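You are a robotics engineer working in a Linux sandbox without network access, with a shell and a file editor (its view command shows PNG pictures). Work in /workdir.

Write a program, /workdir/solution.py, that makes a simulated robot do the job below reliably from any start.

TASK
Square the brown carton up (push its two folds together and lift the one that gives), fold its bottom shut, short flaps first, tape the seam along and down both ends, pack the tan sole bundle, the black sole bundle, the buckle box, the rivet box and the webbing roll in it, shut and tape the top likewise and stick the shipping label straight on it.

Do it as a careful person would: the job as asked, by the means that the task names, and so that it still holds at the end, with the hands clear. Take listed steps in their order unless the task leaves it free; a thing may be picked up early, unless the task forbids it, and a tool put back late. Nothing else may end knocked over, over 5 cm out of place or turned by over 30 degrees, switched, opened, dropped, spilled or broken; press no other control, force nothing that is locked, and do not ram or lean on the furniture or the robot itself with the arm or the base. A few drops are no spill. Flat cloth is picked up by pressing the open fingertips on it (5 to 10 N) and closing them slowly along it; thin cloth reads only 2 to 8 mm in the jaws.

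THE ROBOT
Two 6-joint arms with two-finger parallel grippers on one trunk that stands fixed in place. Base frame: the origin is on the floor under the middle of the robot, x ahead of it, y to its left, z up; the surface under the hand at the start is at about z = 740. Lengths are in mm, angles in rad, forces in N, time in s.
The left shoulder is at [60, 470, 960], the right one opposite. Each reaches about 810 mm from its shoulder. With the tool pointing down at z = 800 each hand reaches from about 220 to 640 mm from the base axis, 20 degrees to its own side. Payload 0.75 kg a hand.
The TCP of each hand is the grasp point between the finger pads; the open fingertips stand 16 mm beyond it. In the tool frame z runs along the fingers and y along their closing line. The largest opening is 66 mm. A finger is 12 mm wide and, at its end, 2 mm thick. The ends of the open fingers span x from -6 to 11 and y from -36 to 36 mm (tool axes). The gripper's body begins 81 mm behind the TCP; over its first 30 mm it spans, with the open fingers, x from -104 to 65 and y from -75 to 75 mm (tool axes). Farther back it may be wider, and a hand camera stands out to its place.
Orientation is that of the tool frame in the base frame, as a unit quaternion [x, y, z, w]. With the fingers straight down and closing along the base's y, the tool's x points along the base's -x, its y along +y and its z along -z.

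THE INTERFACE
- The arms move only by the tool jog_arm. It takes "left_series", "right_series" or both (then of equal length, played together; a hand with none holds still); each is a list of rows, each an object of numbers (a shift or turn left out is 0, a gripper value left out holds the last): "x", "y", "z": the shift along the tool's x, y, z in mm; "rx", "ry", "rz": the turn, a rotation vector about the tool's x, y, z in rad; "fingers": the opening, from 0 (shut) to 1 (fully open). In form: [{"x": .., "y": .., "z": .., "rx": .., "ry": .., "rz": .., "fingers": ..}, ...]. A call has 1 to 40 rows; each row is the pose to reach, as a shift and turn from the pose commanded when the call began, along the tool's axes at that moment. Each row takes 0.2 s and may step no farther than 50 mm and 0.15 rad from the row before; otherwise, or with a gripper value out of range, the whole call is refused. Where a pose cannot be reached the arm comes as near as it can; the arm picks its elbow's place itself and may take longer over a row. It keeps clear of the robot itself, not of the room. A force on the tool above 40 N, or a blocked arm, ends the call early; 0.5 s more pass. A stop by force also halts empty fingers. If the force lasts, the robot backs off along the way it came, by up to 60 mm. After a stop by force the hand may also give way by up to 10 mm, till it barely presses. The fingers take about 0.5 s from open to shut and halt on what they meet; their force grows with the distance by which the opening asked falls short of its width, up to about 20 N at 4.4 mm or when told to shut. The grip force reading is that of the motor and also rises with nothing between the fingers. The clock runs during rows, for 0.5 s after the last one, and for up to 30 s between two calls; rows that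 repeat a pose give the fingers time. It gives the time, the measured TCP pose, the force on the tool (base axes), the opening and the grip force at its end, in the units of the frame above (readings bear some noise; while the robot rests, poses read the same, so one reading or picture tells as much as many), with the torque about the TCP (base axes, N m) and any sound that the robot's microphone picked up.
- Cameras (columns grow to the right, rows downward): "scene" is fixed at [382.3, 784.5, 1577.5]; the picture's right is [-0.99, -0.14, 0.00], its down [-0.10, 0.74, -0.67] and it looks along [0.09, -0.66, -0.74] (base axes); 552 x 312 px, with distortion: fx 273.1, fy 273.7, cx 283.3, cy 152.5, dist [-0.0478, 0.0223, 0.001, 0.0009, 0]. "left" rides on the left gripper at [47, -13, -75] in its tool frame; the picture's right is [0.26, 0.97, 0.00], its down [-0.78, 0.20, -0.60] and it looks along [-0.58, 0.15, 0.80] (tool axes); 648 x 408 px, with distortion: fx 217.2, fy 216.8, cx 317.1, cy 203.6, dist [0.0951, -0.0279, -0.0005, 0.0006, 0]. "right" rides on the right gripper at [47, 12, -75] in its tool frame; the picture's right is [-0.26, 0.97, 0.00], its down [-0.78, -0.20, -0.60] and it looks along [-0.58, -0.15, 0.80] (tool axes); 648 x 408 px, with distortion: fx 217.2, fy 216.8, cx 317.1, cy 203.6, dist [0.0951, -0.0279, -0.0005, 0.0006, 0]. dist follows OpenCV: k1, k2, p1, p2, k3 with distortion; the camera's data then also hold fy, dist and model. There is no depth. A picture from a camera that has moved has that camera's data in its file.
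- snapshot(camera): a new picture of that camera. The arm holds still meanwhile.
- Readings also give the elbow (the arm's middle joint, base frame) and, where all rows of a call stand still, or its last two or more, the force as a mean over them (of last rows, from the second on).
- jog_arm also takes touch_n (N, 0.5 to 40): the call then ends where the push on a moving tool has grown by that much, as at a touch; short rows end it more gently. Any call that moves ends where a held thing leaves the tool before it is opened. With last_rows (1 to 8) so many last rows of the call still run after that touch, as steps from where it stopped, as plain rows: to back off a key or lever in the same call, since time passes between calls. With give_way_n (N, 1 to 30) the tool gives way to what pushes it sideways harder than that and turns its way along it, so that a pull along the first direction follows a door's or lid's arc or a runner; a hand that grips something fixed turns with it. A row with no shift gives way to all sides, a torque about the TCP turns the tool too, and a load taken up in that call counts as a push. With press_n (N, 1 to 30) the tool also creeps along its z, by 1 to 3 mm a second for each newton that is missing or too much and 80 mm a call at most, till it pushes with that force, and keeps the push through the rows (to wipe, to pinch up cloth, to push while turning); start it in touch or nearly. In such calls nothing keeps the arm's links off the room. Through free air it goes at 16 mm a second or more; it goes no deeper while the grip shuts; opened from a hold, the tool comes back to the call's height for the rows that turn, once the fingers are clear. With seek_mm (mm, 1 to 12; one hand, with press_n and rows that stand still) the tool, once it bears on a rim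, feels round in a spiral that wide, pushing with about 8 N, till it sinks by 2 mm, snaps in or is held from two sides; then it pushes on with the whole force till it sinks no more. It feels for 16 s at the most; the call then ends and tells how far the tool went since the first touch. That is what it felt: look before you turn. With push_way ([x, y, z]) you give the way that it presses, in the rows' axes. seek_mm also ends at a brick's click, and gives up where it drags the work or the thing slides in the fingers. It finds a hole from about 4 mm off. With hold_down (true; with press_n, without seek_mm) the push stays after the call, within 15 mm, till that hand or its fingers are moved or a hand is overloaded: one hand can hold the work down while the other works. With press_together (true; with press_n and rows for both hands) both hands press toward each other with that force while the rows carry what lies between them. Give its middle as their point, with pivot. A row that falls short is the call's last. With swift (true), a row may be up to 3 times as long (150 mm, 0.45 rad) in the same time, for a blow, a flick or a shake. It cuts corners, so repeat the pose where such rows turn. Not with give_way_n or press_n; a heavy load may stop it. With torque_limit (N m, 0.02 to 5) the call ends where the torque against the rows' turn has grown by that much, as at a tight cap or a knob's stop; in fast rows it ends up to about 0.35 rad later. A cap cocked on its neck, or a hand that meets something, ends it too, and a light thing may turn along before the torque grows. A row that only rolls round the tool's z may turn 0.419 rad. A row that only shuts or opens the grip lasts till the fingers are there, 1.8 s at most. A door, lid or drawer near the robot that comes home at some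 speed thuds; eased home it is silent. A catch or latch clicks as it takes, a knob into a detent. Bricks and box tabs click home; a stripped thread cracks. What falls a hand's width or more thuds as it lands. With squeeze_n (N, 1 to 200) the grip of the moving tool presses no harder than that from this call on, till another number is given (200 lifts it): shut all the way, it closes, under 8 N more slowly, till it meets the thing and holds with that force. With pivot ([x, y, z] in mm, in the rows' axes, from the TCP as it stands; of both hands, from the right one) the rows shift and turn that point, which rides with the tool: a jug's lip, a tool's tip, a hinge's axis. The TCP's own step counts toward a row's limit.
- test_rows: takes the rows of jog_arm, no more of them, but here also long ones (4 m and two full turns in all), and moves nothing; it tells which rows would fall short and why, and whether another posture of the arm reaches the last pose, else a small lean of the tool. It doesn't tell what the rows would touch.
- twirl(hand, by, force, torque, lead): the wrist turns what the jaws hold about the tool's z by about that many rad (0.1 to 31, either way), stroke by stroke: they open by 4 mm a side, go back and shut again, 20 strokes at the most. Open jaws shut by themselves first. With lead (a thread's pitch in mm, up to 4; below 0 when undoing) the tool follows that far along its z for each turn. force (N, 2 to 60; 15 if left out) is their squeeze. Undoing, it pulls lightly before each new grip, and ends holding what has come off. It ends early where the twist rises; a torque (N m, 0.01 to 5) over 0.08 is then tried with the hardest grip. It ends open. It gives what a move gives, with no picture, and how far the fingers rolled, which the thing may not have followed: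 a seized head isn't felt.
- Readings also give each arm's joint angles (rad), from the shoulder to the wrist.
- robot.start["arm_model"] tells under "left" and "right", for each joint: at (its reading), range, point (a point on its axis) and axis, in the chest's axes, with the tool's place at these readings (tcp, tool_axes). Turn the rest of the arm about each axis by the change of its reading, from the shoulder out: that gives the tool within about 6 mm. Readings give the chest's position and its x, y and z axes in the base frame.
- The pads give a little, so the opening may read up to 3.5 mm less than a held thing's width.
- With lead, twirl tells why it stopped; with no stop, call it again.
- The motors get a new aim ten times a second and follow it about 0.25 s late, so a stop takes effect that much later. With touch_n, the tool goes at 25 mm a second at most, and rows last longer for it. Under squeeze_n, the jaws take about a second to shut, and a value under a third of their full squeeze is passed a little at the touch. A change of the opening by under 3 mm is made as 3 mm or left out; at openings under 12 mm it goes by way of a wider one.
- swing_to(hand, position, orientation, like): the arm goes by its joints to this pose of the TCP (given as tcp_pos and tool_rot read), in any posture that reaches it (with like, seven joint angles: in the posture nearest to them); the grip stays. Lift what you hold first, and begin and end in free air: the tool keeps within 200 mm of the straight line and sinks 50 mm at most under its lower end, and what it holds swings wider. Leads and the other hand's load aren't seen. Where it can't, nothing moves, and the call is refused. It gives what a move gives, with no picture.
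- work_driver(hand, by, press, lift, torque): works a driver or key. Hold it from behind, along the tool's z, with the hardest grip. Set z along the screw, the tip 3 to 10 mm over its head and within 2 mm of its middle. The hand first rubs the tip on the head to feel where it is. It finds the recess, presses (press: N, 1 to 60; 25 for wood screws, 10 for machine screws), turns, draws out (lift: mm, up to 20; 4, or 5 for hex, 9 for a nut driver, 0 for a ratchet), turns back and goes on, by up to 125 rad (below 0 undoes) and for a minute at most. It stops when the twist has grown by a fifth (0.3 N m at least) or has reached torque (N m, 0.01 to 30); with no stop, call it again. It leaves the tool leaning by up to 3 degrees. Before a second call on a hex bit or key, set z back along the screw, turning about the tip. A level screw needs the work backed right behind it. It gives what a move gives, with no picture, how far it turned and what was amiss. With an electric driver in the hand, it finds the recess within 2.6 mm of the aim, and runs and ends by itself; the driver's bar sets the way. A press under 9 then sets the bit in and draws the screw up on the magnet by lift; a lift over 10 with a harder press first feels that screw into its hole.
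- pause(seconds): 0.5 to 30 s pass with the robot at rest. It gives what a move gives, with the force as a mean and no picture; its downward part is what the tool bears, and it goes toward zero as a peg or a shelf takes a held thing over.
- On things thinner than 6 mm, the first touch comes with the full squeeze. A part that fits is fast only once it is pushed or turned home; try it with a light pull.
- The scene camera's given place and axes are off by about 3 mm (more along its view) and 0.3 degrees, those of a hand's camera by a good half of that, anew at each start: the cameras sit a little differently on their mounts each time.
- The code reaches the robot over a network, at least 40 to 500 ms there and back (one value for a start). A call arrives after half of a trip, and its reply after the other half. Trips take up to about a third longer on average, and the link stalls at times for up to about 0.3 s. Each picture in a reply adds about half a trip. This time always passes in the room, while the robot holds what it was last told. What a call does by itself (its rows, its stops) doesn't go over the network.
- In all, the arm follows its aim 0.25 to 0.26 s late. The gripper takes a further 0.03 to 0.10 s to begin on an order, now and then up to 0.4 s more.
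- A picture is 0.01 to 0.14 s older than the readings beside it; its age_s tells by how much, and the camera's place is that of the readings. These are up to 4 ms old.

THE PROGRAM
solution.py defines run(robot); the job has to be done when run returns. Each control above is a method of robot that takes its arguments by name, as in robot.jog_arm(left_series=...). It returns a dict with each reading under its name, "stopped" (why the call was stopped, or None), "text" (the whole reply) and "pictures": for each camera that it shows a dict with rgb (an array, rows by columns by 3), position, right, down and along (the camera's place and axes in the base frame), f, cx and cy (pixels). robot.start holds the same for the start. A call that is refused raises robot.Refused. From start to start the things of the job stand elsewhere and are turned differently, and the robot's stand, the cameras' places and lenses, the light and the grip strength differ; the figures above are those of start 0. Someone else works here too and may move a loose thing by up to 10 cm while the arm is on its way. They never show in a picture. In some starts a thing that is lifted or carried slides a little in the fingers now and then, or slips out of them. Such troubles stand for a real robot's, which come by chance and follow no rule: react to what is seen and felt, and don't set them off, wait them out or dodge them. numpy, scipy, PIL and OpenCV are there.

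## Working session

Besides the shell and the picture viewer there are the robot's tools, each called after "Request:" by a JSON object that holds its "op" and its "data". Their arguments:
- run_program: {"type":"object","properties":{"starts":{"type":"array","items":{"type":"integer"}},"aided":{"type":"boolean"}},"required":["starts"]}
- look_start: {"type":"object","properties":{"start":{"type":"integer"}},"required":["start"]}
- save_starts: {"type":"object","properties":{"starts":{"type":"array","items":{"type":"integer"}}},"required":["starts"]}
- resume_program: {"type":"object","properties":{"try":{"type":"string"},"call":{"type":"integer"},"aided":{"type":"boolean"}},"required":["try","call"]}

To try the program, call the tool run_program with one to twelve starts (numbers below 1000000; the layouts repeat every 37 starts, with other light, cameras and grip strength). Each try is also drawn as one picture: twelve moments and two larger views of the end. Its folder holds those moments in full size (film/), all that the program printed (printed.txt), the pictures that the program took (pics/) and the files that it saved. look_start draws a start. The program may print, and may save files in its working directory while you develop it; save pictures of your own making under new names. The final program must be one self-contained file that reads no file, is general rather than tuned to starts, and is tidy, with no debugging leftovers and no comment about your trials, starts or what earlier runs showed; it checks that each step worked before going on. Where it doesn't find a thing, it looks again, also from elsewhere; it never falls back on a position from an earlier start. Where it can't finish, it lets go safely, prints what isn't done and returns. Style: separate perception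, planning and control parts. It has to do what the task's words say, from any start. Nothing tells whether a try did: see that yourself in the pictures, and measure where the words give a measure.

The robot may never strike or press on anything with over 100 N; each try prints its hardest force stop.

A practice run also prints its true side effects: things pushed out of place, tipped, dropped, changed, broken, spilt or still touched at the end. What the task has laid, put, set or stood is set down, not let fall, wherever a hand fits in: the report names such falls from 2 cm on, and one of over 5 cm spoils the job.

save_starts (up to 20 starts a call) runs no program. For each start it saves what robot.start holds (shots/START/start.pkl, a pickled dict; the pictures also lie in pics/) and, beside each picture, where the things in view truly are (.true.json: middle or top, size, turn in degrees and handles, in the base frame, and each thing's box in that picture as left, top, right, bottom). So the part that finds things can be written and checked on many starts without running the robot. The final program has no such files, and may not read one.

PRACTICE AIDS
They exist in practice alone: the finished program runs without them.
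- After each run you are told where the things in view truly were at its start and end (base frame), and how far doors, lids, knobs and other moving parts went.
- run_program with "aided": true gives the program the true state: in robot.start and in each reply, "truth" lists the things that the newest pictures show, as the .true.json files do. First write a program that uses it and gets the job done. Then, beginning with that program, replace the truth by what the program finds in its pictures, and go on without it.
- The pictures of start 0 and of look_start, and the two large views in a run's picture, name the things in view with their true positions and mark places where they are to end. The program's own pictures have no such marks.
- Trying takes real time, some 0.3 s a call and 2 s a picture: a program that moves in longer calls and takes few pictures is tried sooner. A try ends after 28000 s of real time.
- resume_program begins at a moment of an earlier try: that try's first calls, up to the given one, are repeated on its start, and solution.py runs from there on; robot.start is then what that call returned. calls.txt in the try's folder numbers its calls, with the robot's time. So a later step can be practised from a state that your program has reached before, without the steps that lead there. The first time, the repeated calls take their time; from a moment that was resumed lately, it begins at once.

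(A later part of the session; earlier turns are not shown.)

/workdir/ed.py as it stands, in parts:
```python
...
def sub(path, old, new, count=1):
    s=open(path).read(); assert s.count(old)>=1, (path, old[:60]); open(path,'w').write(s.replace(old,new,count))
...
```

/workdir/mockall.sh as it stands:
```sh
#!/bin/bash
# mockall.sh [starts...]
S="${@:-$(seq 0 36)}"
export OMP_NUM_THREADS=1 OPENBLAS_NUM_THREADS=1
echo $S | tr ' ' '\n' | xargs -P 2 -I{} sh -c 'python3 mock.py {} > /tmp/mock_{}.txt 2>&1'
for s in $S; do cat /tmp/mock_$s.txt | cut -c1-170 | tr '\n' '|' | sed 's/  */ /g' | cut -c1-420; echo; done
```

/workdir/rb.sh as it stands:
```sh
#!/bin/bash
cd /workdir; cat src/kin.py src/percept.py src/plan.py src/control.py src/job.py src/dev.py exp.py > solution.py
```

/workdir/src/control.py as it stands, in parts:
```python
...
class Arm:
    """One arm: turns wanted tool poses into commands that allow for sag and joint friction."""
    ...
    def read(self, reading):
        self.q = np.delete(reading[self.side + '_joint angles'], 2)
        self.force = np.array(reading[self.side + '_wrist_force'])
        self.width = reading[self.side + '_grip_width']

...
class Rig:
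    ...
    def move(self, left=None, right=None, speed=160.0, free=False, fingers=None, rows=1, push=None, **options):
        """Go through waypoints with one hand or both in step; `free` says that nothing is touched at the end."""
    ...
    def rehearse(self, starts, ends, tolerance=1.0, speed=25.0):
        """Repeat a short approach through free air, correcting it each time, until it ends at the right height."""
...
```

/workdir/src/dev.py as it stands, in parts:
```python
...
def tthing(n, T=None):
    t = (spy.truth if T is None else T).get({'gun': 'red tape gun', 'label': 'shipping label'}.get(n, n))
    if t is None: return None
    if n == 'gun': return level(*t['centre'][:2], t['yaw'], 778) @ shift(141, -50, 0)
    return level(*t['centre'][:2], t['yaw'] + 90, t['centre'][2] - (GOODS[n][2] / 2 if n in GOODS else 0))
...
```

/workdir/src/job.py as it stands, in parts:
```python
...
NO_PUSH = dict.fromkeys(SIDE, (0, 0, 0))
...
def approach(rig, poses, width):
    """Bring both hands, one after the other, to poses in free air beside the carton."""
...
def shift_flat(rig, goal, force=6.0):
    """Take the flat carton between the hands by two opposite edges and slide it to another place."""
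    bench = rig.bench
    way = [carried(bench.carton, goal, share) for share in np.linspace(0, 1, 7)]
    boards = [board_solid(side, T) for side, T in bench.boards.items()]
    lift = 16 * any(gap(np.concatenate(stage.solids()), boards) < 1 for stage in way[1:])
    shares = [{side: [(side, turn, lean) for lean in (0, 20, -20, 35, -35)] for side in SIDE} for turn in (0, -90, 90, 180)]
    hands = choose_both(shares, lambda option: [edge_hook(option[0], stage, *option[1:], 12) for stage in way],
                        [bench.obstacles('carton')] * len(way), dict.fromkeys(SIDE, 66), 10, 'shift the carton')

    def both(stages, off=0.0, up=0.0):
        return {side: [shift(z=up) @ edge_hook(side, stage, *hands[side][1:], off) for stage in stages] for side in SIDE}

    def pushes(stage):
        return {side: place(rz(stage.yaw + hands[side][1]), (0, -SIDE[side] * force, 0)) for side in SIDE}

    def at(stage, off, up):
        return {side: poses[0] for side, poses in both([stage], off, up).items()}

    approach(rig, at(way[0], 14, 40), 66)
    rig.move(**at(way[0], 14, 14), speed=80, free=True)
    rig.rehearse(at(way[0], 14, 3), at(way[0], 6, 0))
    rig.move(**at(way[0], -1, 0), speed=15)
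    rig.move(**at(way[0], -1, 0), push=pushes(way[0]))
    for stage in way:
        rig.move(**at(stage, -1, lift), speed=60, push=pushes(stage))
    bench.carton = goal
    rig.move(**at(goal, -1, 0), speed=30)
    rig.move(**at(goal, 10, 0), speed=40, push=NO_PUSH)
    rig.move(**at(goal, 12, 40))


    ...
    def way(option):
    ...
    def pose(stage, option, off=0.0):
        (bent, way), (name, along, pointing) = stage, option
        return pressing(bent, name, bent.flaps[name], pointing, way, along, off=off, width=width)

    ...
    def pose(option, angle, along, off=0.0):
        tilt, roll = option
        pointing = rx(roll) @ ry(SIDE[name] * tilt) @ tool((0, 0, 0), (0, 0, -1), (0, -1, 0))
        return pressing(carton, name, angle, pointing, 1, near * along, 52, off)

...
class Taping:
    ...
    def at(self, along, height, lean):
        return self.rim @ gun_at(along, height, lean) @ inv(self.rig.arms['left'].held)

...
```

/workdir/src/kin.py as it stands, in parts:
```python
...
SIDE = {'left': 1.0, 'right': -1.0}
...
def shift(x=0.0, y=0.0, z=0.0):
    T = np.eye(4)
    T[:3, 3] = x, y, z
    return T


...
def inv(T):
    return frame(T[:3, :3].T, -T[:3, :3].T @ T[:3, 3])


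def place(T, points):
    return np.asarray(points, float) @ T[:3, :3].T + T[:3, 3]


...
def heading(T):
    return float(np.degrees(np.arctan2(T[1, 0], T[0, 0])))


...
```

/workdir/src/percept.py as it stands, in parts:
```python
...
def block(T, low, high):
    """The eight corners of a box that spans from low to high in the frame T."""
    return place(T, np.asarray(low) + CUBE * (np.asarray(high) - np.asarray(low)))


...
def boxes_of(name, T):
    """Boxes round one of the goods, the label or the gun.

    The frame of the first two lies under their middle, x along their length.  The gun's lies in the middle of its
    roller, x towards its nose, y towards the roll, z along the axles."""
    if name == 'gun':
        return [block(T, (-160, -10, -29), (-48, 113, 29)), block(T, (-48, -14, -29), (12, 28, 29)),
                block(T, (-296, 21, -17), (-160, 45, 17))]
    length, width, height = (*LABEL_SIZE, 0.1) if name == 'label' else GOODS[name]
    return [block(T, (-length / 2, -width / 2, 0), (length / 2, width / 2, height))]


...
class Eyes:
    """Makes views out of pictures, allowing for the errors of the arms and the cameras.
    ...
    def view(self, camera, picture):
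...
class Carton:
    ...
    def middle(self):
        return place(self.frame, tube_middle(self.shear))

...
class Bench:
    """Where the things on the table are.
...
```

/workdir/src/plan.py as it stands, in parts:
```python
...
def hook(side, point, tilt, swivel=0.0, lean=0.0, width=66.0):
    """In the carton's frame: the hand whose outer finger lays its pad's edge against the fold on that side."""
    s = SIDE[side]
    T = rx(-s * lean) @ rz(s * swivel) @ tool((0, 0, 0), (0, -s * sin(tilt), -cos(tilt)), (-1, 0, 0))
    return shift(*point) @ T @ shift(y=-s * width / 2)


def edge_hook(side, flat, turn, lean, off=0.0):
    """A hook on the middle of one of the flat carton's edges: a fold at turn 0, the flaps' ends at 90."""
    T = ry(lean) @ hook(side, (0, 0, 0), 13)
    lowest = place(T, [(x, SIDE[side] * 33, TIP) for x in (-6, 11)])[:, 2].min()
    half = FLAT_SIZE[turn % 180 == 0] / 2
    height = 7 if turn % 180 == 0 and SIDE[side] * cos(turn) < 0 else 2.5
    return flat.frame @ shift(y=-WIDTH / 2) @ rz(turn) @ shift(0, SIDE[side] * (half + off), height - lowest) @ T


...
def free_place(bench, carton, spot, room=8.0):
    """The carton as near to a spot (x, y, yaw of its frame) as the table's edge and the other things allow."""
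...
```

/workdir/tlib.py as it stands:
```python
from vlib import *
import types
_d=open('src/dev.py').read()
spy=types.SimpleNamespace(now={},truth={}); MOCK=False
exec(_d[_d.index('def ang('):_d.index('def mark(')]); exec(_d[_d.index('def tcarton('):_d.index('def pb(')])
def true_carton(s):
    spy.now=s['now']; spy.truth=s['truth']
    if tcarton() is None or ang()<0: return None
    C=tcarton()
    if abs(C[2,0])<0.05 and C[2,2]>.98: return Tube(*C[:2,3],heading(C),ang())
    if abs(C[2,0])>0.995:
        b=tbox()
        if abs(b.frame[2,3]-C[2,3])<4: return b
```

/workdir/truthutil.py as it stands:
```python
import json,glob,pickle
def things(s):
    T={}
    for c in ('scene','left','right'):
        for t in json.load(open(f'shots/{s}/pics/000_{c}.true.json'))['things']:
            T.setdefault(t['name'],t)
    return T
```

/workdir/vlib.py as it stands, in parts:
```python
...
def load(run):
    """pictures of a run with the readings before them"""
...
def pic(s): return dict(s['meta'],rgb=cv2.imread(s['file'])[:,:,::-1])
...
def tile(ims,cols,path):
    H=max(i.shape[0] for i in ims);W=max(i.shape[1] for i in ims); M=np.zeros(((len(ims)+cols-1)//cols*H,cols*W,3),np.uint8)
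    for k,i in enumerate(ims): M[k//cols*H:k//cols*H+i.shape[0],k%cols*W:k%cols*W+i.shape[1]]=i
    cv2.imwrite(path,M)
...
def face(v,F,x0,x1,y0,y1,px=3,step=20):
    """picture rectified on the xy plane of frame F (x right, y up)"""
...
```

```bash
cd /workdir && python3 mock.py -w 0 3 | cut -c1-200; python3 - <<'E'
import pickle,numpy as np
from vlib import *
L=pickle.load(open('layouts.pkl','rb'))
for s in range(37):
    l=L[s]; f=lambda T:f'({T[0,3]:.0f},{T[1,3]:.0f},{heading(T):.0f})'
    b=Bench(l); t=b.carton
    try: g=free_place(b,t,(455,min(t.middle[1],50)+80,0),3); gs=f'{g.middle[0]:.0f},{g.middle[1]:.0f}'
    except Trouble as e: gs='none'
    print(s,'edge',round(l['edge'][0,3]),'flat',f(l['flat']),'goal',gs,'L',f(l['left']),'R',f(l['right']))
E
```

```text
[0]   l0 st335 [ 33.  25. 124.  16.   8.  10.] gap 11 box0 [649.   1. 690.] hand pt [13. 37.  5.]
  l1 st342 [ 32.  25. 122.  13.   9.  14.] gap 11 box0 [649.   1. 690.] hand pt [13. 38.  5.]
  l2 st349 [ 32.  26. 121.  11.   9.  17.] gap 6 box5 [492. 356. 778.] hand pt [-15.  54. -35.]
  l3 st357 [ 32.  27. 119.   8.  10.  20.] gap -0 box5 [492. 356. 778.] hand pt [-16.  57. -42.]
  l4 st364 [ 32.  28. 117.   6.  11.  23.] gap 0 box5 [492. 356. 778.] hand pt [-12.  57. -51.]
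  l5 st371 [ 32.  29. 116.   5.  12.  25.] gap 3 box5 [492. 356. 778.] hand pt [ -6.  60. -57.]
  l6 st379 [ 32.  30. 114.   3.  13.  27.] gap 3 box5 [492. 356. 778.] hand pt [ -6.  60. -57.]
  l0 st335 [ 33.  25. 124.  16.   8.  10.] gap 11 box0 [649.   1. 690.] hand pt [13. 37.  5.]
  l1 st342 [ 32.  25. 122.  13.   9.  14.] gap 11 box0 [649.   1. 690.] hand pt [13. 38.  5.]
  l2 st349 [ 32.  26. 121.  11.   9.  17.] gap 6 box5 [492. 356. 778.] hand pt [-15.  54. -35.]
  l3 st357 [ 32.  27. 119.   8.  10.  20.] gap -0 box5 [492. 356. 778.] hand pt [-16.  57. -42.]
  l4 st364 [ 32.  28. 117.   6.  11.  23.] gap 0 box5 [492. 356. 778.] hand pt [-12.  57. -51.]
  l5 st371 [ 32.  29. 116.   5.  12.  25.] gap 3 box5 [492. 356. 778.] hand pt [ -6.  60. -57.]
  l6 st379 [ 32.  30. 114.   3.  13.  27.] gap 3 box5 [492. 356. 778.] hand pt [ -6.  60. -57.]
5 Trouble: the hands have no room to shift the carton
9 GAVE UP squaring the carton up
     calls 11 sim 20s cpu 1s
[3]   l0 st501 [34. 45. 80. 15. 51. 16.] gap -12 box5 [491. 262. 778.] hand pt [ 22.  57. -42.]
  l1 st498 [34. 44. 81. 15. 50. 17.] gap -12 box5 [491. 262. 778.] hand pt [ 22.  57. -42.]
  l2 st495 [34. 44. 82. 15. 49. 19.] gap -12 box5 [491. 262. 778.] hand pt [ 22.  57. -42.]
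  l3 st492 [35. 43. 83. 15. 48. 21.] gap -12 box5 [491. 262. 778.] hand pt [ 14.  57. -42.]
  l4 st489 [35. 43. 84. 15. 47. 22.] gap -12 box5 [491. 262. 778.] hand pt [ 14.  57. -42.]
  l5 st486 [35. 42. 85. 15. 47. 24.] gap -12 box5 [491. 262. 778.] hand pt [ 11.  57. -42.]
  l6 st483 [35. 42. 85. 15. 46. 25.] gap -11 box5 [491. 262. 778.] hand pt [-16.  57. -42.]
  l0 st501 [34. 45. 80. 15. 51. 16.] gap -12 box5 [491. 262. 778.] hand pt [ 22.  57. -42.]
  l1 st498 [34. 44. 81. 15. 50. 17.] gap -12 box5 [491. 262. 778.] hand pt [ 22.  57. -42.]
  l2 st495 [34. 44. 82. 15. 49. 19.] gap -12 box5 [491. 262. 778.] hand pt [ 22.  57. -42.]
  l3 st492 [35. 43. 83. 15. 48. 21.] gap -12 box5 [491. 262. 778.] hand pt [ 14.  57. -42.]
  l4 st489 [35. 43. 84. 15. 47. 22.] gap -12 box5 [491. 262. 778.] hand pt [ 14.  57. -42.]
  l5 st486 [35. 42. 85. 15. 47. 24.] gap -12 box5 [491. 262. 778.] hand pt [ 11.  57. -42.]
  l6 st483 [35. 42. 85. 15. 46. 25.] gap -11 box5 [491. 262. 778.] hand pt [-16.  57. -42.]
5 Trouble: the hands have no room to shift the carton
9 GAVE UP squaring the carton up
     calls 11 sim 19s cpu 1s
0 edge 249 flat (401,67,-4) goal 455,50 L (463,431,-2) R (513,-288,-10)
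1 edge 250 flat (440,20,0) goal 455,20 L (455,388,1) R (469,-323,1)
2 edge 250 flat (442,13,7) goal 455,13 L (444,388,-3) R (468,-316,3)
3 edge 247 flat (440,-27,-9) goal 455,-27 L (455,338,1) R (463,-363,-2)
4 edge 300 flat (498,21,2) goal 455,21 L (498,384,-1) R (523,-300,3)
5 edge 250 flat (422,-30,-16) goal 455,-30 L (455,338,1) R (478,-371,-13)
6 edge 199 flat (428,46,69) goal 455,41 L (426,381,-2) R (451,-315,-4)
7 edge 250 flat (410,70,-2) goal 455,70 L (455,438,1) R (427,-247,-0)
8 edge 300 flat (422,11,-7) goal 455,11 L (511,389,-0) R (548,-326,-6)
9 edge 250 flat (485,80,-10) goal 455,65 L (455,438,1) R (491,-259,-7)
10 edge 250 flat (422,21,3) goal 455,22 L (450,387,4) R (480,-312,-8)
11 edge 200 flat (360,14,-3) goal 455,14 L (419,386,-0) R (445,-309,-4)
12 edge 200 flat (405,-24,-2) goal 455,-23 L (425,335,3) R (456,-386,21)
13 edge 250 flat (422,-18,-3) goal 455,-18 L (459,339,-1) R (466,-358,9)
14 edge 248 flat (442,119,-1) goal 455,110 L (482,482,-3) R (465,-205,-0)
15 edge 200 flat (442,20,7) goal 455,20 L (425,385,1) R (427,-313,10)
16 edge 300 flat (482,68,8) goal 450,50 L (505,438,1) R (544,-255,8)
17 edge 300 flat (474,-21,-6) goal 455,-21 L (492,334,2) R (550,-345,-3)
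18 edge 350 flat (491,65,-10) goal 460,60 L (561,433,-0) R (570,-269,-6)
19 edge 200 flat (369,-76,-1) goal 455,-76 L (414,283,-0) R (414,-397,4)
20 edge 200 flat (382,-32,3) goal 455,-26 L (430,340,-1) R (429,-347,5)
21 edge 250 flat (383,48,-4) goal 455,48 L (457,432,2) R (499,-301,10)
22 edge 298 flat (475,-19,-6) goal 455,-19 L (507,335,0) R (462,-383,83)
23 edge 250 flat (474,81,5) goal 455,50 L (455,438,1) R (469,-272,1)
24 edge 300 flat (458,-54,3) goal 455,-53 L (505,338,1) R (544,-369,4)
25 edge 250 flat (448,19,16) goal 455,19 L (450,386,-0) R (462,-312,5)
26 edge 300 flat (473,15,10) goal 455,15 L (505,388,1) R (524,-310,13)
27 edge 298 flat (468,13,-3) goal 455,13 L (520,382,-6) R (530,-325,-8)
28 edge 250 flat (440,70,0) goal 445,70 L (452,433,5) R (494,-242,3)
29 edge 250 flat (387,32,1) goal 455,32 L (455,388,1) R (484,-290,1)
30 edge 250 flat (416,-71,4) goal 455,-71 L (455,288,1) R (463,-413,-3)
31 edge 203 flat (368,-110,1) goal 455,-100 L (425,287,2) R (426,-417,0)
32 edge 250 flat (440,-80,0) goal 455,-80 L (455,288,1) R (469,-423,1)
33 edge 300 flat (390,54,-6) goal 455,50 L (486,437,6) R (473,-266,1)
34 edge 200 flat (428,-32,-1) goal 455,-32 L (420,335,-1) R (450,-352,0)
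35 edge 250 flat (479,-65,-6) goal 455,-65 L (455,288,1) R (471,-398,2)
36 edge 250 flat (440,20,0) goal 455,20 L (465,388,-4) R (500,-297,9)
```

```bash
cd /workdir && cat vlib.py && ls runs/072_start3 | head -50 | tr '\n' ' '
```

```text
import pickle,numpy as np,cv2,sys,glob,types
for f in ('kin','percept','plan','control','job','dev'): exec(compile(open(f'/workdir/src/{f}.py').read(),f'/workdir/src/{f}.py','exec'))
spy=types.SimpleNamespace(now={},truth={},shear=2.0,n=0,t=0)
def load(run):
    """pictures of a run with the readings before them"""
    lg=pickle.load(open(f'/workdir/runs/{run}/log.pkl','rb')); out=[]; last=None; truth={}
    for e in lg:
        r=e['reply']; now={t['name']:t for t in r.get('truth',[])}; truth=dict(truth,**now)
        if 'left_joint angles' in r: last=r
        for c,p in r['cams'].items():
            out.append(dict(n=e['n'],cam=c,meta=p,file=f'/workdir/runs/{run}/p{e["n"]:03d}_{c}.png',reading=last,truth=truth,now=now,state=e.get('state'),tag=e.get('tag')))
    return out
def rig_of(s):
    r=Rig(types.SimpleNamespace(start=s['reading']))
    if s['state']: restore(r,s['state'])
    r.take(s['reading']); spy.now,spy.truth=s['now'],s['truth']; return r
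def pic(s): return dict(s['meta'],rgb=cv2.imread(s['file'])[:,:,::-1])
def view_of(s,things=False):
    r=rig_of(s); v=r.eyes.view(s['cam'],pic(s))
    if things: v.hide(r.bench.things(*r.bench.packed)+[place(a.pose,b) for a in r.arms.values() for b in a.load])
    return v
def draw(v,parts,scale=1,wire=False):
    im=np.clip(v.rgb,0,255).astype(np.uint8)[:,:,::-1].copy(); im[v.hidden>0]=im[v.hidden>0]//2+np.uint8([40,0,0])
    im=cv2.resize(im,None,fx=scale,fy=scale,interpolation=cv2.INTER_CUBIC)
    for c,solids in parts:
        if wire:
            pairs=edges_of(solids); share=np.tile(np.linspace(0,1,25),len(pairs)); pairs=np.repeat(pairs,25,0)
        else: pairs,share,normal=v.outline(solids)
        if not len(pairs): continue
        px,ok=v.project(along_edges(np.concatenate(solids),pairs,share))
        for u in px[ok]: cv2.circle(im,tuple(np.round((u+.5)*scale-.5).astype(int).tolist()),0 if wire else 1,(255,0,255),-1)
    return im
def tile(ims,cols,path):
    H=max(i.shape[0] for i in ims);W=max(i.shape[1] for i in ims); M=np.zeros(((len(ims)+cols-1)//cols*H,cols*W,3),np.uint8)
    for k,i in enumerate(ims): M[k//cols*H:k//cols*H+i.shape[0],k%cols*W:k%cols*W+i.shape[1]]=i
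    cv2.imwrite(path,M)
def grey(a): return cv2.cvtColor(np.clip(128+127*a,0,255).astype(np.uint8),cv2.COLOR_GRAY2BGR)
def face(v,F,x0,x1,y0,y1,px=3,step=20):
    """picture rectified on the xy plane of frame F (x right, y up)"""
    Y,X=np.meshgrid(np.arange(y1,y0,-1/px),np.arange(x0,x1,1/px),indexing='ij')
    p,ok=v.project(place(F,np.dstack([X,Y,0*X]).reshape(-1,3))); p=np.where(ok[:,None],p,-50).reshape(*X.shape,2)
    im=np.clip(v.sample(v.rgb,p),0,255).astype(np.uint8)[:,:,::-1].copy()
    for y in range(int(np.ceil(y0/step)*step),int(y1),step):
        r=int((y1-y)*px); cv2.putText(im,str(y),(0,r+4),0,.35,(0,255,255),1)
        for x in range(int(np.ceil(x0/step)*step),int(x1),step): cv2.circle(im,(int((x-x0)*px),r),1,(0,255,255),-1)
    for x in range(int(np.ceil(x0/step)*step),int(x1),step): cv2.putText(im,str(x),(int((x-x0)*px)-10,10),0,.35,(0,255,255),1)
    return im
calls.txt film film.png log.pkl mark_cal.pkl p000_left.png p000_right.png p000_scene.png p002_left.png p003_right.png p004_scene.png p006_left.png p007_right.png p009_left.png p010_right.png p012_left.png p013_right.png p014_scene.png p016_left.png p017_right.png p019_left.png p020_right.png p022_left.png p023_right.png p025_left.png p027_right.png p029_left.png p031_right.png pics printed.txt solution.py 
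```

```bash
cd /workdir && python3 - <<'E'
from vlib import *
a=cv2.imread('runs/072_start3/p025_left.png'); b=cv2.imread('runs/072_start3/p029_left.png'); c=cv2.imread('runs/072_start3/p000_scene.png'); d=cv2.imread('runs/072_start3/p022_left.png')
tile([a,b,cv2.resize(c[60:260,120:440],None,fx=2,fy=2),d],2,'v/a.png')
E
```

```text
(no output)
```

View /workdir/v/a.png

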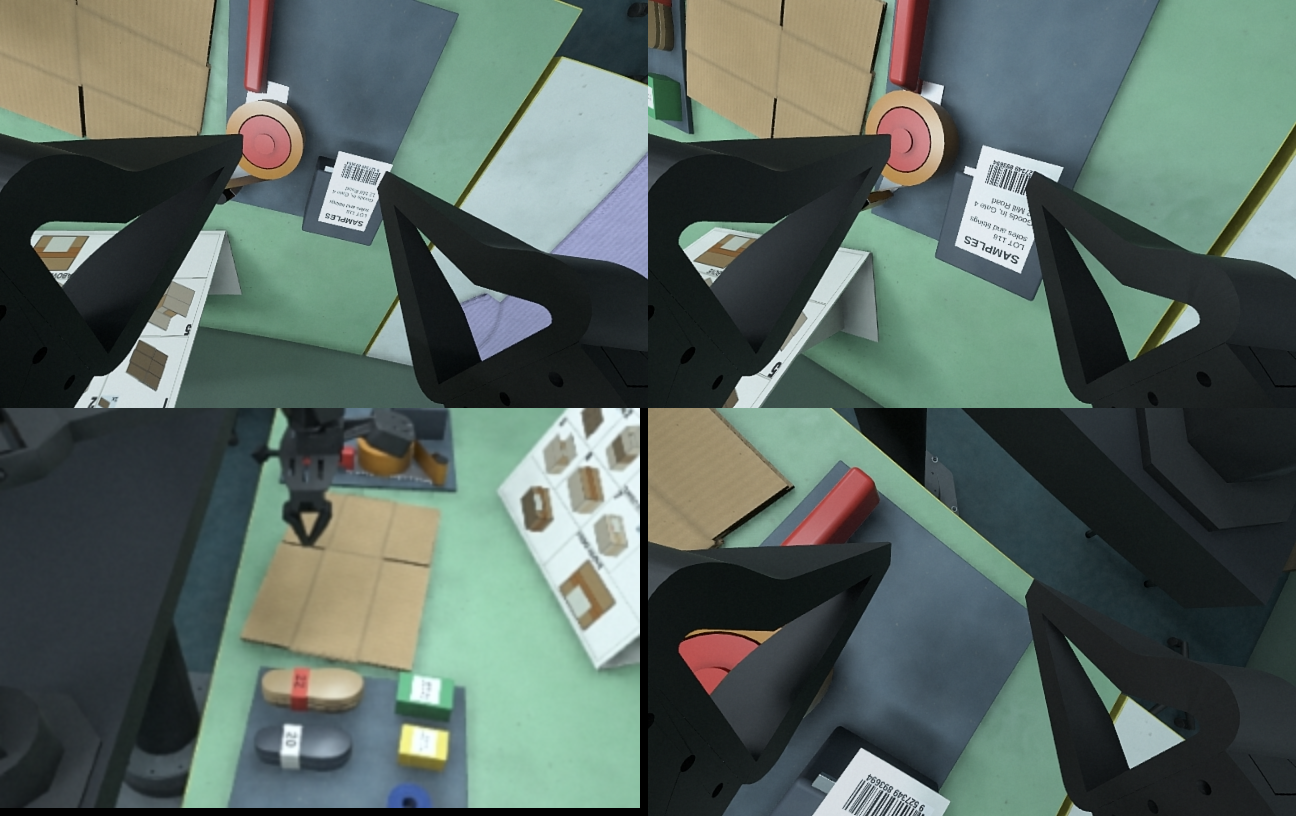

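```bash
cd /workdir && cat cal3.py; python3 - <<'E'
from vlib import *
import truthutil
print(truthutil.things(3)['red tape gun'])
E
grep -n "taped\|mark" runs/069_start1/printed.txt | head; ls /tmp/c*.pkl
```

```text
from tlib import *
import time,truthutil
def all_views(run):
    S=load(run); e=Eyes({h:Arm(h,S[0]['reading']) for h in SIDE}); V=[]
    for s in S:
        for h in SIDE: e.arms[h].read(s['reading'])
        V.append(e.view(s['cam'],s['pic']))
    return S,e,V
def truth_things(T):
    D={n:level(*T[n]['centre'][:2],T[n]['yaw']+90,749) for n in GOODS}
    t=T['red tape gun']; D['gun']=level(*t['centre'][:2],t['yaw'],778)@shift(141,-50,0)
    t=T['shipping label']; D['label']=level(*t['centre'][:2],t['yaw']+90,824); spy.now=T; D['flat']=tcarton(T)@shift(y=-80); return D
def err(A,B,per=360):
    return None if A is None else np.r_[(A-B)[:2,3],wrap(heading(A)-heading(B),per)].round().astype(int).tolist()
def cal_views(st):
    S=load(f'072_start{st}'); e=Eyes({h:Arm(h,S[0]['reading']) for h in SIDE}); V=[]
    e.errors,e.balances,T=pickle.load(open(f'/tmp/c{st}.pkl','rb'))
    for s in S:
        for h in SIDE: e.arms[h].read(s['reading'])
        V.append(e.view(s['cam'],s['pic']))
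    return S,e,V,T,truth_things(S[-1]['truth'])
21:== mark taped at call 654
/tmp/c0.pkl
/tmp/c14.pkl
/tmp/c18.pkl
/tmp/c22.pkl
/tmp/c27.pkl
/tmp/c3.pkl
/tmp/c31.pkl
/tmp/c6.pklTraceback (most recent call last):
  File "<stdin>", line 3, in <module>
KeyError: 'red tape gun'
```

```bash
cd /workdir && python3 - <<'E'
from vlib import *
ims=[]
for st in (3,):
    S=load(f'072_start{st}')
    e=Eyes({h:Arm(h,S[0]['reading']) for h in SIDE}); e.errors,e.balances,T=pickle.load(open(f'/tmp/c{st}.pkl','rb'))
    print(T.keys()); print(S[-1]['truth']['red tape gun'])
    for s in S:
        if s['n'] in (29,25):
            for h in SIDE: e.arms[h].read(s['reading'])
            v=e.view(s['cam'],pic(s)); print(v.pose[:3,3]); print(place(inv(T['gun']),v.pose[:3,3]))
            for z in (25,-27): ims.append(face(v,T['gun']@shift(z=z),-240,50,-40,130,2.2))
tile(ims,2,'v/a.png')
E
```

```text
dict_keys(['right', 'left', 'flat', 'edge'])
{'name': 'red tape gun', 'centre': [454.0, 260.0, 778.0], 'size': [307.0, 125.0, 58.0], 'yaw': 0.0, 'tilt': 0, 'foot_top_z': [749.0, 807.0], 'handles': [[360.0, 243.0, 778.0]]}
[ 397.1  338.3 1117. ]Traceback (most recent call last):
  File "<stdin>", line 10, in <module>
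KeyError: 'gun'
```

View /workdir/v/a.png

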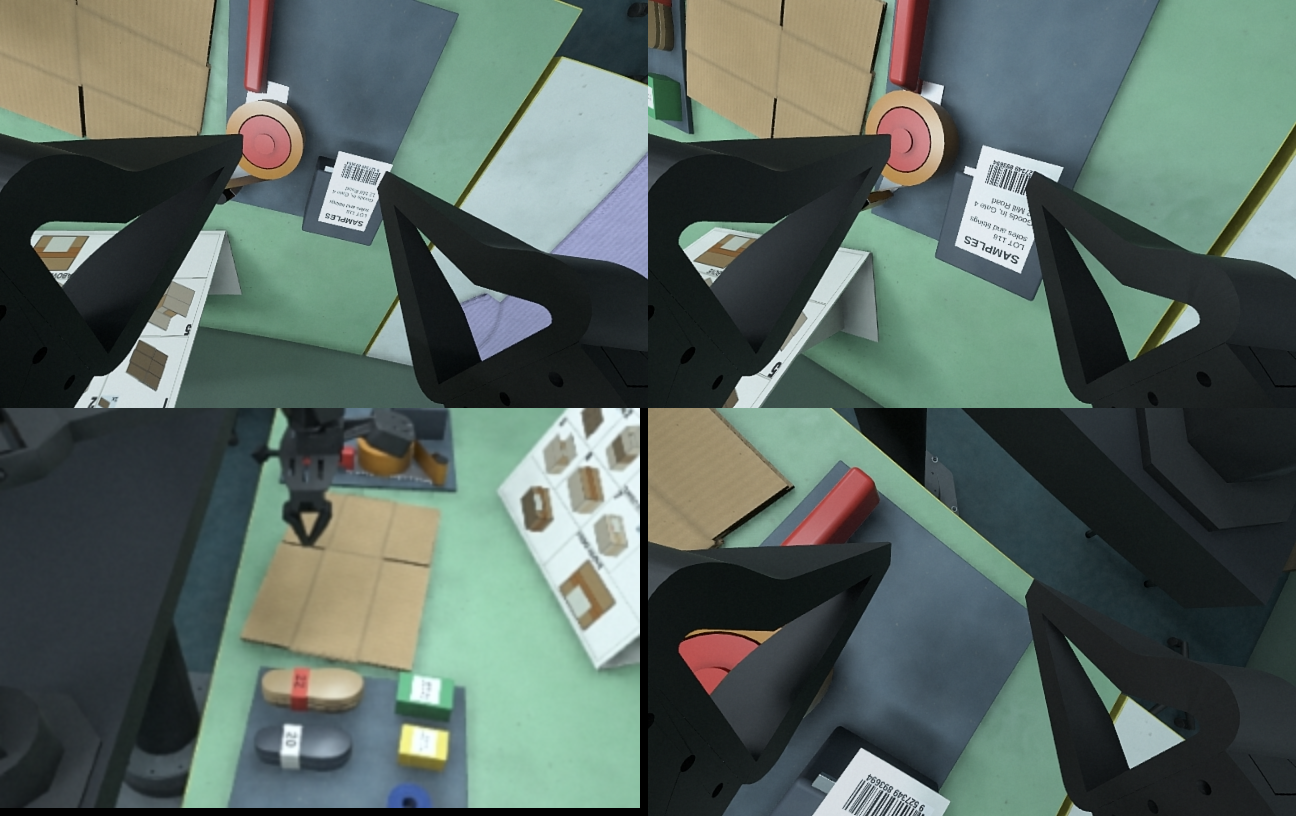

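```bash
cd /workdir && python3 - <<'E'
from vlib import *
ims=[]
for st in (3,):
    S=load(f'072_start{st}')
    e=Eyes({h:Arm(h,S[0]['reading']) for h in SIDE}); e.errors,e.balances,T=pickle.load(open(f'/tmp/c{st}.pkl','rb'))
    G=tthing('gun',S[-1]['truth'])
    for s in S:
        if s['n'] in (29,):
            for h in SIDE: e.arms[h].read(s['reading'])
            v=e.view(s['cam'],pic(s)); print(place(inv(G),v.pose[:3,3]))
            for z in (25,-27): ims.append(face(v,G@shift(z=z),-240,50,-40,130,1.8))
tile(ims,2,'v/a.png')
E
```

```text
[-139.7  221.   261. ]
```

View /workdir/v/a.png

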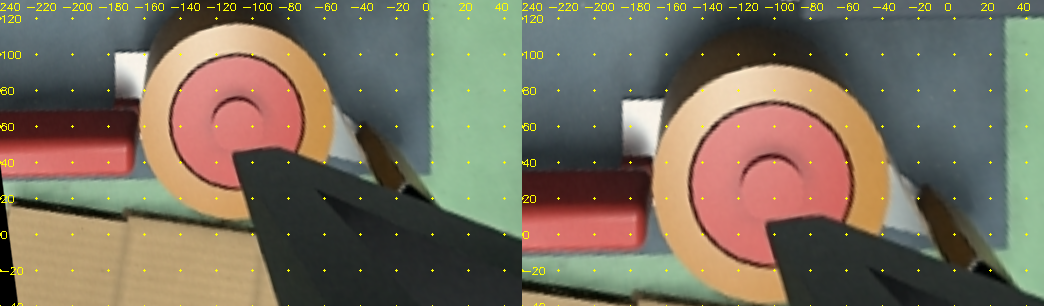

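```bash
cd /workdir && cat ed.py && python3 - <<'E'
from ed import *
sub(P,"""        return [block(T, (-160, -10, -29), (-48, 113, 29)), block(T, (-48, -14, -29), (12, 28, 29)),
                block(T, (-296, 21, -17), (-160, 45, 17))]""","""        return [block(T, (-160, 27, -29), (-54, 95, 29)), block(T, (-141, 8, -29), (-73, 114, 29)),
                block(T, (-54, -14, -29), (12, 45, 29)), block(T, (-296, 21, -17), (-160, 45, 17))]""")
sub(L,"def edge_hook(side, flat, turn, lean, off=0.0):","def edge_hook(side, flat, turn, along, lean, off=0.0):")
sub(L,'''"""A hook on the middle of one of the flat''','''"""A hook on one of the flat''')
sub(L,"hook(side, (0, 0, 0), 13)","hook(side, (0, 0, 0), 11)")
sub(L,"@ shift(0, SIDE[side] * (half + off), height - lowest)","@ shift(along, SIDE[side] * (half + off), height - lowest)")
sub(J,"""    shares = [{side: [(side, turn, lean) for lean in (0, 20, -20, 35, -35)] for side in SIDE} for turn in (0, -90, 90, 180)]""",
"""    shares = [{side: [(side, turn, along, lean) for lean in (0, 20, -20, 35, -35)] for side in SIDE}
              for turn in (0, -90, 90, 180) for along in (0, -35, 35, -75)]""")
sub(J,"*option[1:], 12) for stage in way]","*option[1:], 6) for stage in way]")
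sub(J,"""    approach(rig, at(way[0], 14, 40), 66)
    rig.move(**at(way[0], 14, 14), speed=80, free=True)
    rig.rehearse(at(way[0], 14, 3), at(way[0], 6, 0))""","""    approach(rig, at(way[0], 10, 40), 66)
    rig.move(**at(way[0], 10, 16), speed=80, free=True)
    rig.rehearse(at(way[0], 12, 3), at(way[0], 5, 0))""")
sub(J,"""    rig.move(**at(goal, 10, 0), speed=40, push=NO_PUSH)
    rig.move(**at(goal, 12, 40))""","""    rig.move(**at(goal, 7, 0), speed=40, push=NO_PUSH)
    rig.move(**at(goal, 8, 40))""")
E
./rb.sh; time ./mockall.sh | grep -v '^$'
```

```text
K,P,L,C,J,D=(f'/workdir/src/{n}.py' for n in ('kin','percept','plan','control','job','dev'))
def sub(path, old, new, count=1):
    s=open(path).read(); assert s.count(old)>=1, (path, old[:60]); open(path,'w').write(s.replace(old,new,count))
def cut(path, start, end, new):
    s=open(path).read(); a=s.index(start); b=s.index(end,a) if end else len(s); open(path,'w').write(s[:a]+new+s[b:])
[0] 433 finished| calls 435 sim 1084s cpu 19s|
[1] 410 finished| calls 412 sim 1034s cpu 18s|
[2] 411 finished| calls 413 sim 1039s cpu 18s|
[3] 430 finished| calls 432 sim 1066s cpu 19s|
[4] 207 Trouble: the right hand has no room to pack the tan sole bundle|211 GAVE UP packing the goods| calls 213 sim 516s cpu 9s|
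[5] 431 finished| calls 433 sim 1069s cpu 19s|
[6] 5 Trouble: the hands have no room to shift the carton|9 GAVE UP squaring the carton up| calls 11 sim 19s cpu 1s|
[7] 104 Trouble: the left arm cannot reach [ 400. 10. 1022.]|108 GAVE UP folding the bottom shut| calls 110 sim 257s cpu 4s|
[8] 430 finished| calls 432 sim 1072s cpu 18s|
[9] 5 Trouble: the hands have no room to shift the carton|9 GAVE UP squaring the carton up| calls 11 sim 20s cpu 1s|
[10] 207 Trouble: the right hand has no room to pack the tan sole bundle|211 GAVE UP packing the goods| calls 213 sim 516s cpu 9s|
[11] 5 Trouble: the hands have no room to shift the carton|9 GAVE UP squaring the carton up| calls 11 sim 18s cpu 1s|
[12] 431 finished| calls 433 sim 1068s cpu 19s|
[13] 430 finished| calls 432 sim 1065s cpu 19s|
[14] 36 Trouble: neither hand has room to take the carton|40 GAVE UP squaring the carton up| calls 42 sim 84s cpu 1s|
[15] 410 finished| calls 412 sim 1041s cpu 18s|
[16] 207 Trouble: the right hand has no room to pack the tan sole bundle|211 GAVE UP packing the goods| calls 213 sim 516s cpu 9s|
[17] 430 finished| calls 432 sim 1069s cpu 19s|
[18] 103 Trouble: the right arm cannot reach [ 414. 0. 1021.]|107 GAVE UP folding the bottom shut| calls 109 sim 266s cpu 3s|
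[19] 5 Trouble: the hands have no room to shift the carton|9 GAVE UP squaring the carton up| calls 11 sim 19s cpu 1s|
[20] 431 finished| calls 433 sim 1066s cpu 19s|
[21] 430 finished| calls 432 sim 1068s cpu 19s|
[22] 431 finished| calls 433 sim 1080s cpu 19s|
[23] 208 Trouble: the right hand has no room to pack the tan sole bundle|212 GAVE UP packing the goods| calls 214 sim 519s cpu 9s|
[24] 412 finished| calls 414 sim 1043s cpu 18s|
[25] 428 finished| calls 430 sim 1066s cpu 19s|
[26] 429 finished| calls 431 sim 1067s cpu 18s|
[27] 412 finished| calls 414 sim 1042s cpu 18s|
[28] 191 Trouble: the right hand has no room to pack the tan sole bundle|195 GAVE UP packing the goods| calls 197 sim 495s cpu 9s|
[29] 429 finished| calls 431 sim 1065s cpu 19s|
[30] 431 finished| calls 433 sim 1071s cpu 18s|
[31] 5 Trouble: the hands have no room to shift the carton|9 GAVE UP squaring the carton up| calls 11 sim 19s cpu 1s|
[32] 413 finished| calls 415 sim 1042s cpu 17s|
[33] 5 Trouble: the hands have no room to shift the carton|9 GAVE UP squaring the carton up| calls 11 sim 20s cpu 1s|
[34] 5 Trouble: the hands have no room to shift the carton|9 GAVE UP squaring the carton up| calls 11 sim 19s cpu 1s|
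[35] 431 finished| calls 433 sim 1070s cpu 17s|
[36] 412 finished| calls 414 sim 1038s cpu 16s|
real	4m1.055s
user	7m47.579s
sys	0m1.340s
```

```bash
cd /workdir && (timeout 100 python3 mock.py -w 6 9 11 19 31 33 34 14| cut -c1-150 | awk '!s[$0]++' | grep -v "GAVE\|calls" | awk '/^\[|Trouble/ || /gap (-|0 )/ || /None/' ) 
```

```text
[6]   l0 st392 [ 63.  30. 111. -14.  32. 143.] gap -5 box1 [-108.    0.  419.] hand pt [ 25.  76. -80.]
  l5 st417 [ 33.  33. 104.  13.  36.  34.] gap -4 box6 [451. 320. 778.] hand pt [-16.  57. -42.]
  l6 st454 [30. 38. 94. 14. 44. 20.] gap -7 box6 [451. 320. 778.] hand pt [ -5.  58. -47.]
  r0 st713 None gap 17 box0 [599.   0. 690.] hand pt [  8. -36.   5.]
  r1 st679 None gap 17 box0 [599.   0. 690.] hand pt [  8. -36.   5.]
  r2 st643 None gap 17 box0 [599.   0. 690.] hand pt [  8. -36.   5.]
  r3 st605 None gap 17 box0 [599.   0. 690.] hand pt [  8. -36.   5.]
5 Trouble: the hands have no room to shift the carton
[9]   l0 st498 [22. 44. 81. 13. 53.  4.] gap -0 box7 [574. 326. 778.] hand pt [-16.  57. -42.]
  r3 st573 [35. 61. 49. 22. 79. 37.] gap 0 box10 [ 438. -178.  768.] hand pt [-15. -54. -35.]
  r4 st573 [35. 61. 49. 21. 80. 35.] gap -1 box10 [ 438. -178.  768.] hand pt [-11. -53. -32.]
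  r5 st574 [35. 61. 49. 21. 81. 33.] gap -3 box10 [ 438. -178.  768.] hand pt [-14. -52. -31.]
  r6 st574 [35. 61. 48. 21. 81. 32.] gap -3 box10 [ 438. -178.  768.] hand pt [-14. -53. -31.]
[11]   r0 st402 [ 44.  30. 108.  13.  34.  36.] gap -3 box10 [ 387. -232.  768.] hand pt [ -8. -51. -25.]
  r1 st415 [ 42.  32. 105.  13.  36.  35.] gap -3 box10 [ 387. -232.  768.] hand pt [ -8. -51. -25.]
  r2 st428 [ 41.  34. 101.  13.  38.  33.] gap -2 box10 [ 387. -232.  768.] hand pt [ -8. -51. -25.]
  r3 st441 [39. 35. 98. 13. 40. 31.] gap -2 box10 [ 387. -232.  768.] hand pt [ 14. -51. -26.]
  r4 st455 [38. 37. 94. 13. 43. 30.] gap -2 box10 [ 387. -232.  768.] hand pt [ 14. -51. -26.]
  r5 st469 [36. 39. 90. 12. 45. 29.] gap -2 box10 [ 387. -232.  768.] hand pt [ 14. -51. -26.]
  r6 st484 [35. 42. 85. 12. 47. 27.] gap -2 box10 [ 387. -232.  768.] hand pt [ 14. -51. -26.]
  r0 st402 [ 44.  30. 108.  13.  34.  36.] gap -3 box10 [ 387. -232.  768.] hand pt [ -8. -51. -25.]
[19]   r0 st299 [ 40.  20. 132. -38.   7.  76.] gap 1 box10 [ 345. -328.  768.] hand pt [ 19. -54. -36.]
  r1 st311 [ 38.  21. 130. -28.   8.  63.] gap 0 box10 [ 345. -328.  768.] hand pt [ 17. -53. -32.]
  r2 st323 [ 36.  23. 127. -19.   8.  53.] gap -1 box10 [ 345. -328.  768.] hand pt [ 17. -53. -32.]
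  r3 st335 [ 35.  24. 124. -13.  10.  45.] gap -3 box10 [ 345. -328.  768.] hand pt [ 20. -53. -31.]
  r4 st347 [ 33.  25. 121.  -8.  11.  39.] gap -3 box10 [ 345. -328.  768.] hand pt [ 20. -53. -31.]
  r5 st360 [ 32.  27. 118.  -4.  12.  34.] gap -3 box10 [ 345. -328.  768.] hand pt [ 22. -50. -30.]
[31]   r0 st348 [ 26.  24. 121.  19.  32.   9.] gap -8 box10 [ 357. -346.  768.] hand pt [ -5. -48. -19.]
  r1 st362 [ 26.  25. 118.  18.  33.  10.] gap -8 box10 [ 357. -346.  768.] hand pt [ -6. -48. -19.]
  r2 st375 [ 25.  27. 115.  18.  35.  10.] gap -7 box10 [ 357. -346.  768.] hand pt [ -6. -48. -19.]
  r3 st388 [ 24.  28. 112.  17.  37.  10.] gap -7 box10 [ 357. -346.  768.] hand pt [ -6. -48. -19.]
  r4 st401 [ 24.  30. 108.  16.  38.  11.] gap -5 box10 [ 357. -346.  768.] hand pt [ 18. -48. -20.]
  r5 st415 [ 23.  32. 105.  16.  40.  11.] gap -4 box10 [ 357. -346.  768.] hand pt [ 19. -50. -24.]
  r0 st348 [ 26.  24. 121.  19.  32.   9.] gap -8 box10 [ 357. -346.  768.] hand pt [ -5. -48. -19.]
[33]   r0 st445 [46. 36. 97. 11. 39. 44.] gap 1 box10 [ 408. -193.  768.] hand pt [ -8. -50. -26.]
  r1 st454 [45. 37. 94. 11. 41. 42.] gap -1 box10 [ 408. -193.  768.] hand pt [ -8. -50. -26.]
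  r2 st464 [43. 39. 91. 11. 43. 40.] gap -2 box10 [ 408. -193.  768.] hand pt [ -8. -51. -25.]
  r3 st474 [42. 40. 88. 11. 44. 38.] gap -3 box10 [ 408. -193.  768.] hand pt [-13. -49. -24.]
  r4 st484 [41. 42. 85. 11. 46. 36.] gap -4 box10 [ 408. -193.  768.] hand pt [-13. -49. -24.]
  r5 st495 [40. 43. 82. 11. 48. 34.] gap -5 box10 [ 408. -193.  768.] hand pt [ -7. -49. -23.]
  r6 st505 [39. 45. 78. 11. 50. 32.] gap -5 box10 [ 408. -193.  768.] hand pt [ -7. -49. -23.]
[34]   r0 st433 [ 33.  34. 100.  14.  40.  23.] gap -3 box10 [ 387. -279.  768.] hand pt [ -8. -51. -25.]
  r1 st437 [32. 35. 99. 14. 41. 23.] gap -3 box10 [ 387. -279.  768.] hand pt [ -8. -51. -25.]
  r2 st441 [32. 35. 98. 14. 42. 23.] gap -3 box10 [ 387. -279.  768.] hand pt [ -8. -51. -25.]
  r3 st446 [32. 36. 97. 14. 42. 22.] gap -3 box10 [ 387. -279.  768.] hand pt [ -8. -51. -25.]
  r4 st450 [31. 37. 95. 14. 43. 22.] gap -3 box10 [ 387. -279.  768.] hand pt [ -8. -51. -25.]
  r5 st454 [31. 37. 94. 14. 44. 22.] gap -2 box10 [ 387. -279.  768.] hand pt [ 14. -51. -26.]
  r6 st459 [31. 38. 93. 14. 45. 21.] gap -2 box10 [ 387. -279.  768.] hand pt [ 14. -51. -26.]
  r0 st433 [ 33.  34. 100.  14.  40.  23.] gap -3 box10 [ 387. -279.  768.] hand pt [ -8. -51. -25.]
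[14]   r0 st314 [  65.   30.  129. -168.   64.   93.] gap -1 box24 [351. -84. 809.] hand pt [ 66.  18. -72.]
  r1 st365 [  64.   35.  117. -169.   58.   92.] gap -1 box24 [351. -84. 809.] hand pt [  66.   18. -125.]
  l1 st323 [  64.   31.  127. -160.   63.   89.] gap -0 box19 [355. 139. 811.] hand pt [ 28. -20. -55.]
36 Trouble: neither hand has room to take the carton
```

```bash
cd /workdir && (timeout 200 python3 mock.py -w 4 10 28 | cut -c1-150 | awk '!s[$0]++' | grep -v "GAVE\|calls" ); timeout 100 python3 mock.py -v 7 | tail -8 | cut -c1-200
```

```text
[4]   r0 st529 [33. 49. 70. 11. 56. 25.] gap -2 box10 [ 456. -230.  768.] hand pt [ -8. -50. -26.]
  r1 st522 [33. 48. 72. 12. 54. 25.] gap -1 box10 [ 456. -230.  768.] hand pt [ -8. -50. -26.]
  r2 st515 [34. 47. 75. 12. 53. 26.] gap -1 box10 [ 456. -230.  768.] hand pt [ -8. -50. -26.]
  r3 st508 [34. 46. 77. 12. 52. 26.] gap -0 box10 [ 456. -230.  768.] hand pt [ -8. -50. -26.]
  r4 st501 [35. 44. 80. 12. 50. 27.] gap 1 box10 [ 456. -230.  768.] hand pt [ -8. -50. -26.]
  r5 st494 [35. 43. 82. 12. 49. 28.] gap 1 box10 [ 456. -230.  768.] hand pt [ -8. -50. -26.]
  r6 st488 [36. 42. 84. 12. 48. 28.] gap 2 box10 [ 456. -230.  768.] hand pt [ -8. -50. -26.]
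  r0 st529 [33. 49. 70. 11. 56. 25.] gap -2 box10 [ 456. -230.  768.] hand pt [ -8. -50. -26.]
207 Trouble: the right hand has no room to pack the tan sole bundle
[10]   r0 st504 [35. 46. 79. 22. 68. 24.] gap -1 box10 [ 428. -230.  768.] hand pt [-11. -53. -32.]
  r1 st506 [35. 47. 78. 22. 68. 24.] gap -1 box10 [ 428. -230.  768.] hand pt [-11. -53. -32.]
  r2 st509 [34. 47. 77. 21. 69. 24.] gap -0 box10 [ 428. -230.  768.] hand pt [-11. -53. -32.]
  r3 st512 [34. 47. 76. 21. 69. 25.] gap 0 box10 [ 428. -230.  768.] hand pt [-15. -54. -35.]
  r4 st515 [34. 48. 75. 21. 70. 25.] gap 0 box10 [ 428. -230.  768.] hand pt [-15. -54. -35.]
  r5 st518 [34. 48. 74. 21. 70. 26.] gap 0 box10 [ 428. -230.  768.] hand pt [-15. -54. -35.]
  r6 st521 [33. 49. 73. 21. 70. 26.] gap 0 box10 [ 428. -230.  768.] hand pt [-15. -54. -35.]
  r0 st504 [35. 46. 79. 22. 68. 24.] gap -1 box10 [ 428. -230.  768.] hand pt [-11. -53. -32.]
[28]   l0 st323 [  72.   30.  127. -150.   63.   85.] gap 7 box1 [-108.    0.  419.] hand pt [ -25.  -76. -112.]
  l1 st370 [  68.   35.  116. -153.   57.   83.] gap -0 box19 [353.  88. 811.] hand pt [ 28. -20. -55.]
  l2 st369 [  69.   19.  116. -148.   50.   68.] gap 60 box0 [650.   0. 690.] hand pt [-16.  20. -72.]
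  l3 st389 [  72.   18.  111. -131.   46.   59.] gap 60 box0 [650.   0. 690.] hand pt [-16.  20. -72.]
  l4 st411 [  74.   18.  106. -115.   45.   49.] gap 60 box0 [650.   0. 690.] hand pt [-16.  20. -72.]
  l5 st431 [  75.   19.  100. -101.   46.   41.] gap 60 box0 [650.   0. 690.] hand pt [-16.  20. -72.]
  l6 st448 [ 75.  19.  96. -90.  47.  36.] gap 60 box0 [650.   0. 690.] hand pt [-16.  20. -72.]
  l7 st458 [ 74.  18.  93. -81.  48.  32.] gap 60 box0 [650.   0. 690.] hand pt [-16.  20. -72.]
  l8 st463 [ 73.  17.  92. -73.  47.  30.] gap 60 box0 [650.   0. 690.] hand pt [-16.  20. -72.]
  l9 st463 [ 71.  15.  92. -66.  45.  28.] gap 60 box0 [650.   0. 690.] hand pt [-16.  20. -72.]
  l10 st459 [ 68.  13.  93. -59.  41.  25.] gap 60 box0 [650.   0. 690.] hand pt [-16.  20. -72.]
  l11 st453 [ 64.  10.  94. -50.  36.  19.] gap 60 box0 [650.   0. 690.] hand pt [-16.  20. -72.]
  l12 st448 [ 60.   8.  96. -36.  31.   7.] gap 60 box0 [650.   0. 690.] hand pt [-16.  20. -72.]
  l13 st447 [ 54.   8.  96. -15.  28. -13.] gap 60 box0 [650.   0. 690.] hand pt [-16.  20. -72.]
  l14 st452 [ 49.   9.  95.  10.  29. -37.] gap 60 box0 [650.   0. 690.] hand pt [-16.  20. -72.]
  l15 st465 [ 43.  12.  91.  28.  37. -56.] gap 60 box0 [650.   0. 690.] hand pt [-16.  20. -72.]
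  l16 st485 [ 39.  17.  85.  38.  47. -66.] gap 60 box0 [650.   0. 690.] hand pt [-16.  20. -72.]
  l17 st512 [ 36.  23.  76.  42.  58. -70.] gap 60 box0 [650.   0. 690.] hand pt [-16.  20. -72.]
  l18 st499 [ 36.  25.  80.  45.  54. -75.] gap 60 box0 [650.   0. 690.] hand pt [-16.  20. -72.]
  l19 st495 [ 36.  26.  82.  46.  53. -76.] gap 60 box0 [650.   0. 690.] hand pt [-16.  20. -72.]
  l20 st489 [ 32.  20.  84.  45.  58. -76.] gap 60 box0 [650.   0. 690.] hand pt [-16.  20. -72.]
  r0 st548 [61. 50. 62. -9. 50. 68.] gap -0 box16 [272.   0. 873.] hand pt [ 66. -35. -72.]
  r1 st541 [60. 44. 65. -9. 53. 66.] gap 19 box18 [380. 112. 879.] hand pt [ 25.  76. -80.]
  r2 st559 [60. 40. 56. -7. 65. 64.] gap 36 box18 [380. 112. 879.] hand pt [13. 35.  5.]
  r3 st427 [ 43.  31. 102. -15.  36.  49.] gap -1 box22 [ 380. -112.  879.] hand pt [  22.   68. -112.]
  r4 st432 [ 43.  25. 100. -13.  43.  46.] gap 0 box22 [ 380. -112.  879.] hand pt [-16.  59. -62.]
191 Trouble: the right hand has no room to pack the tan sole bundle
  82  185s  0.0m > fold_short_flap left
  96  225s  0.1m > fold_long_flaps L 385,22 h45.0 sh88 f60 l60 b60 r60
 104  244s  0.1m TROUBLE the left arm cannot reach [ 400.   10. 1022.] ['fold_shut', 'fold_long_flaps', 'go', 'move', 'play', 'postures']
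104 Trouble: the left arm cannot reach [ 400.   10. 1022.]
 104  244s  0.1m > recover
 108  249s  0.1m GAVE UP folding the bottom shut
 110  257s  0.1m end
     calls 110 sim 257s cpu 4s
```

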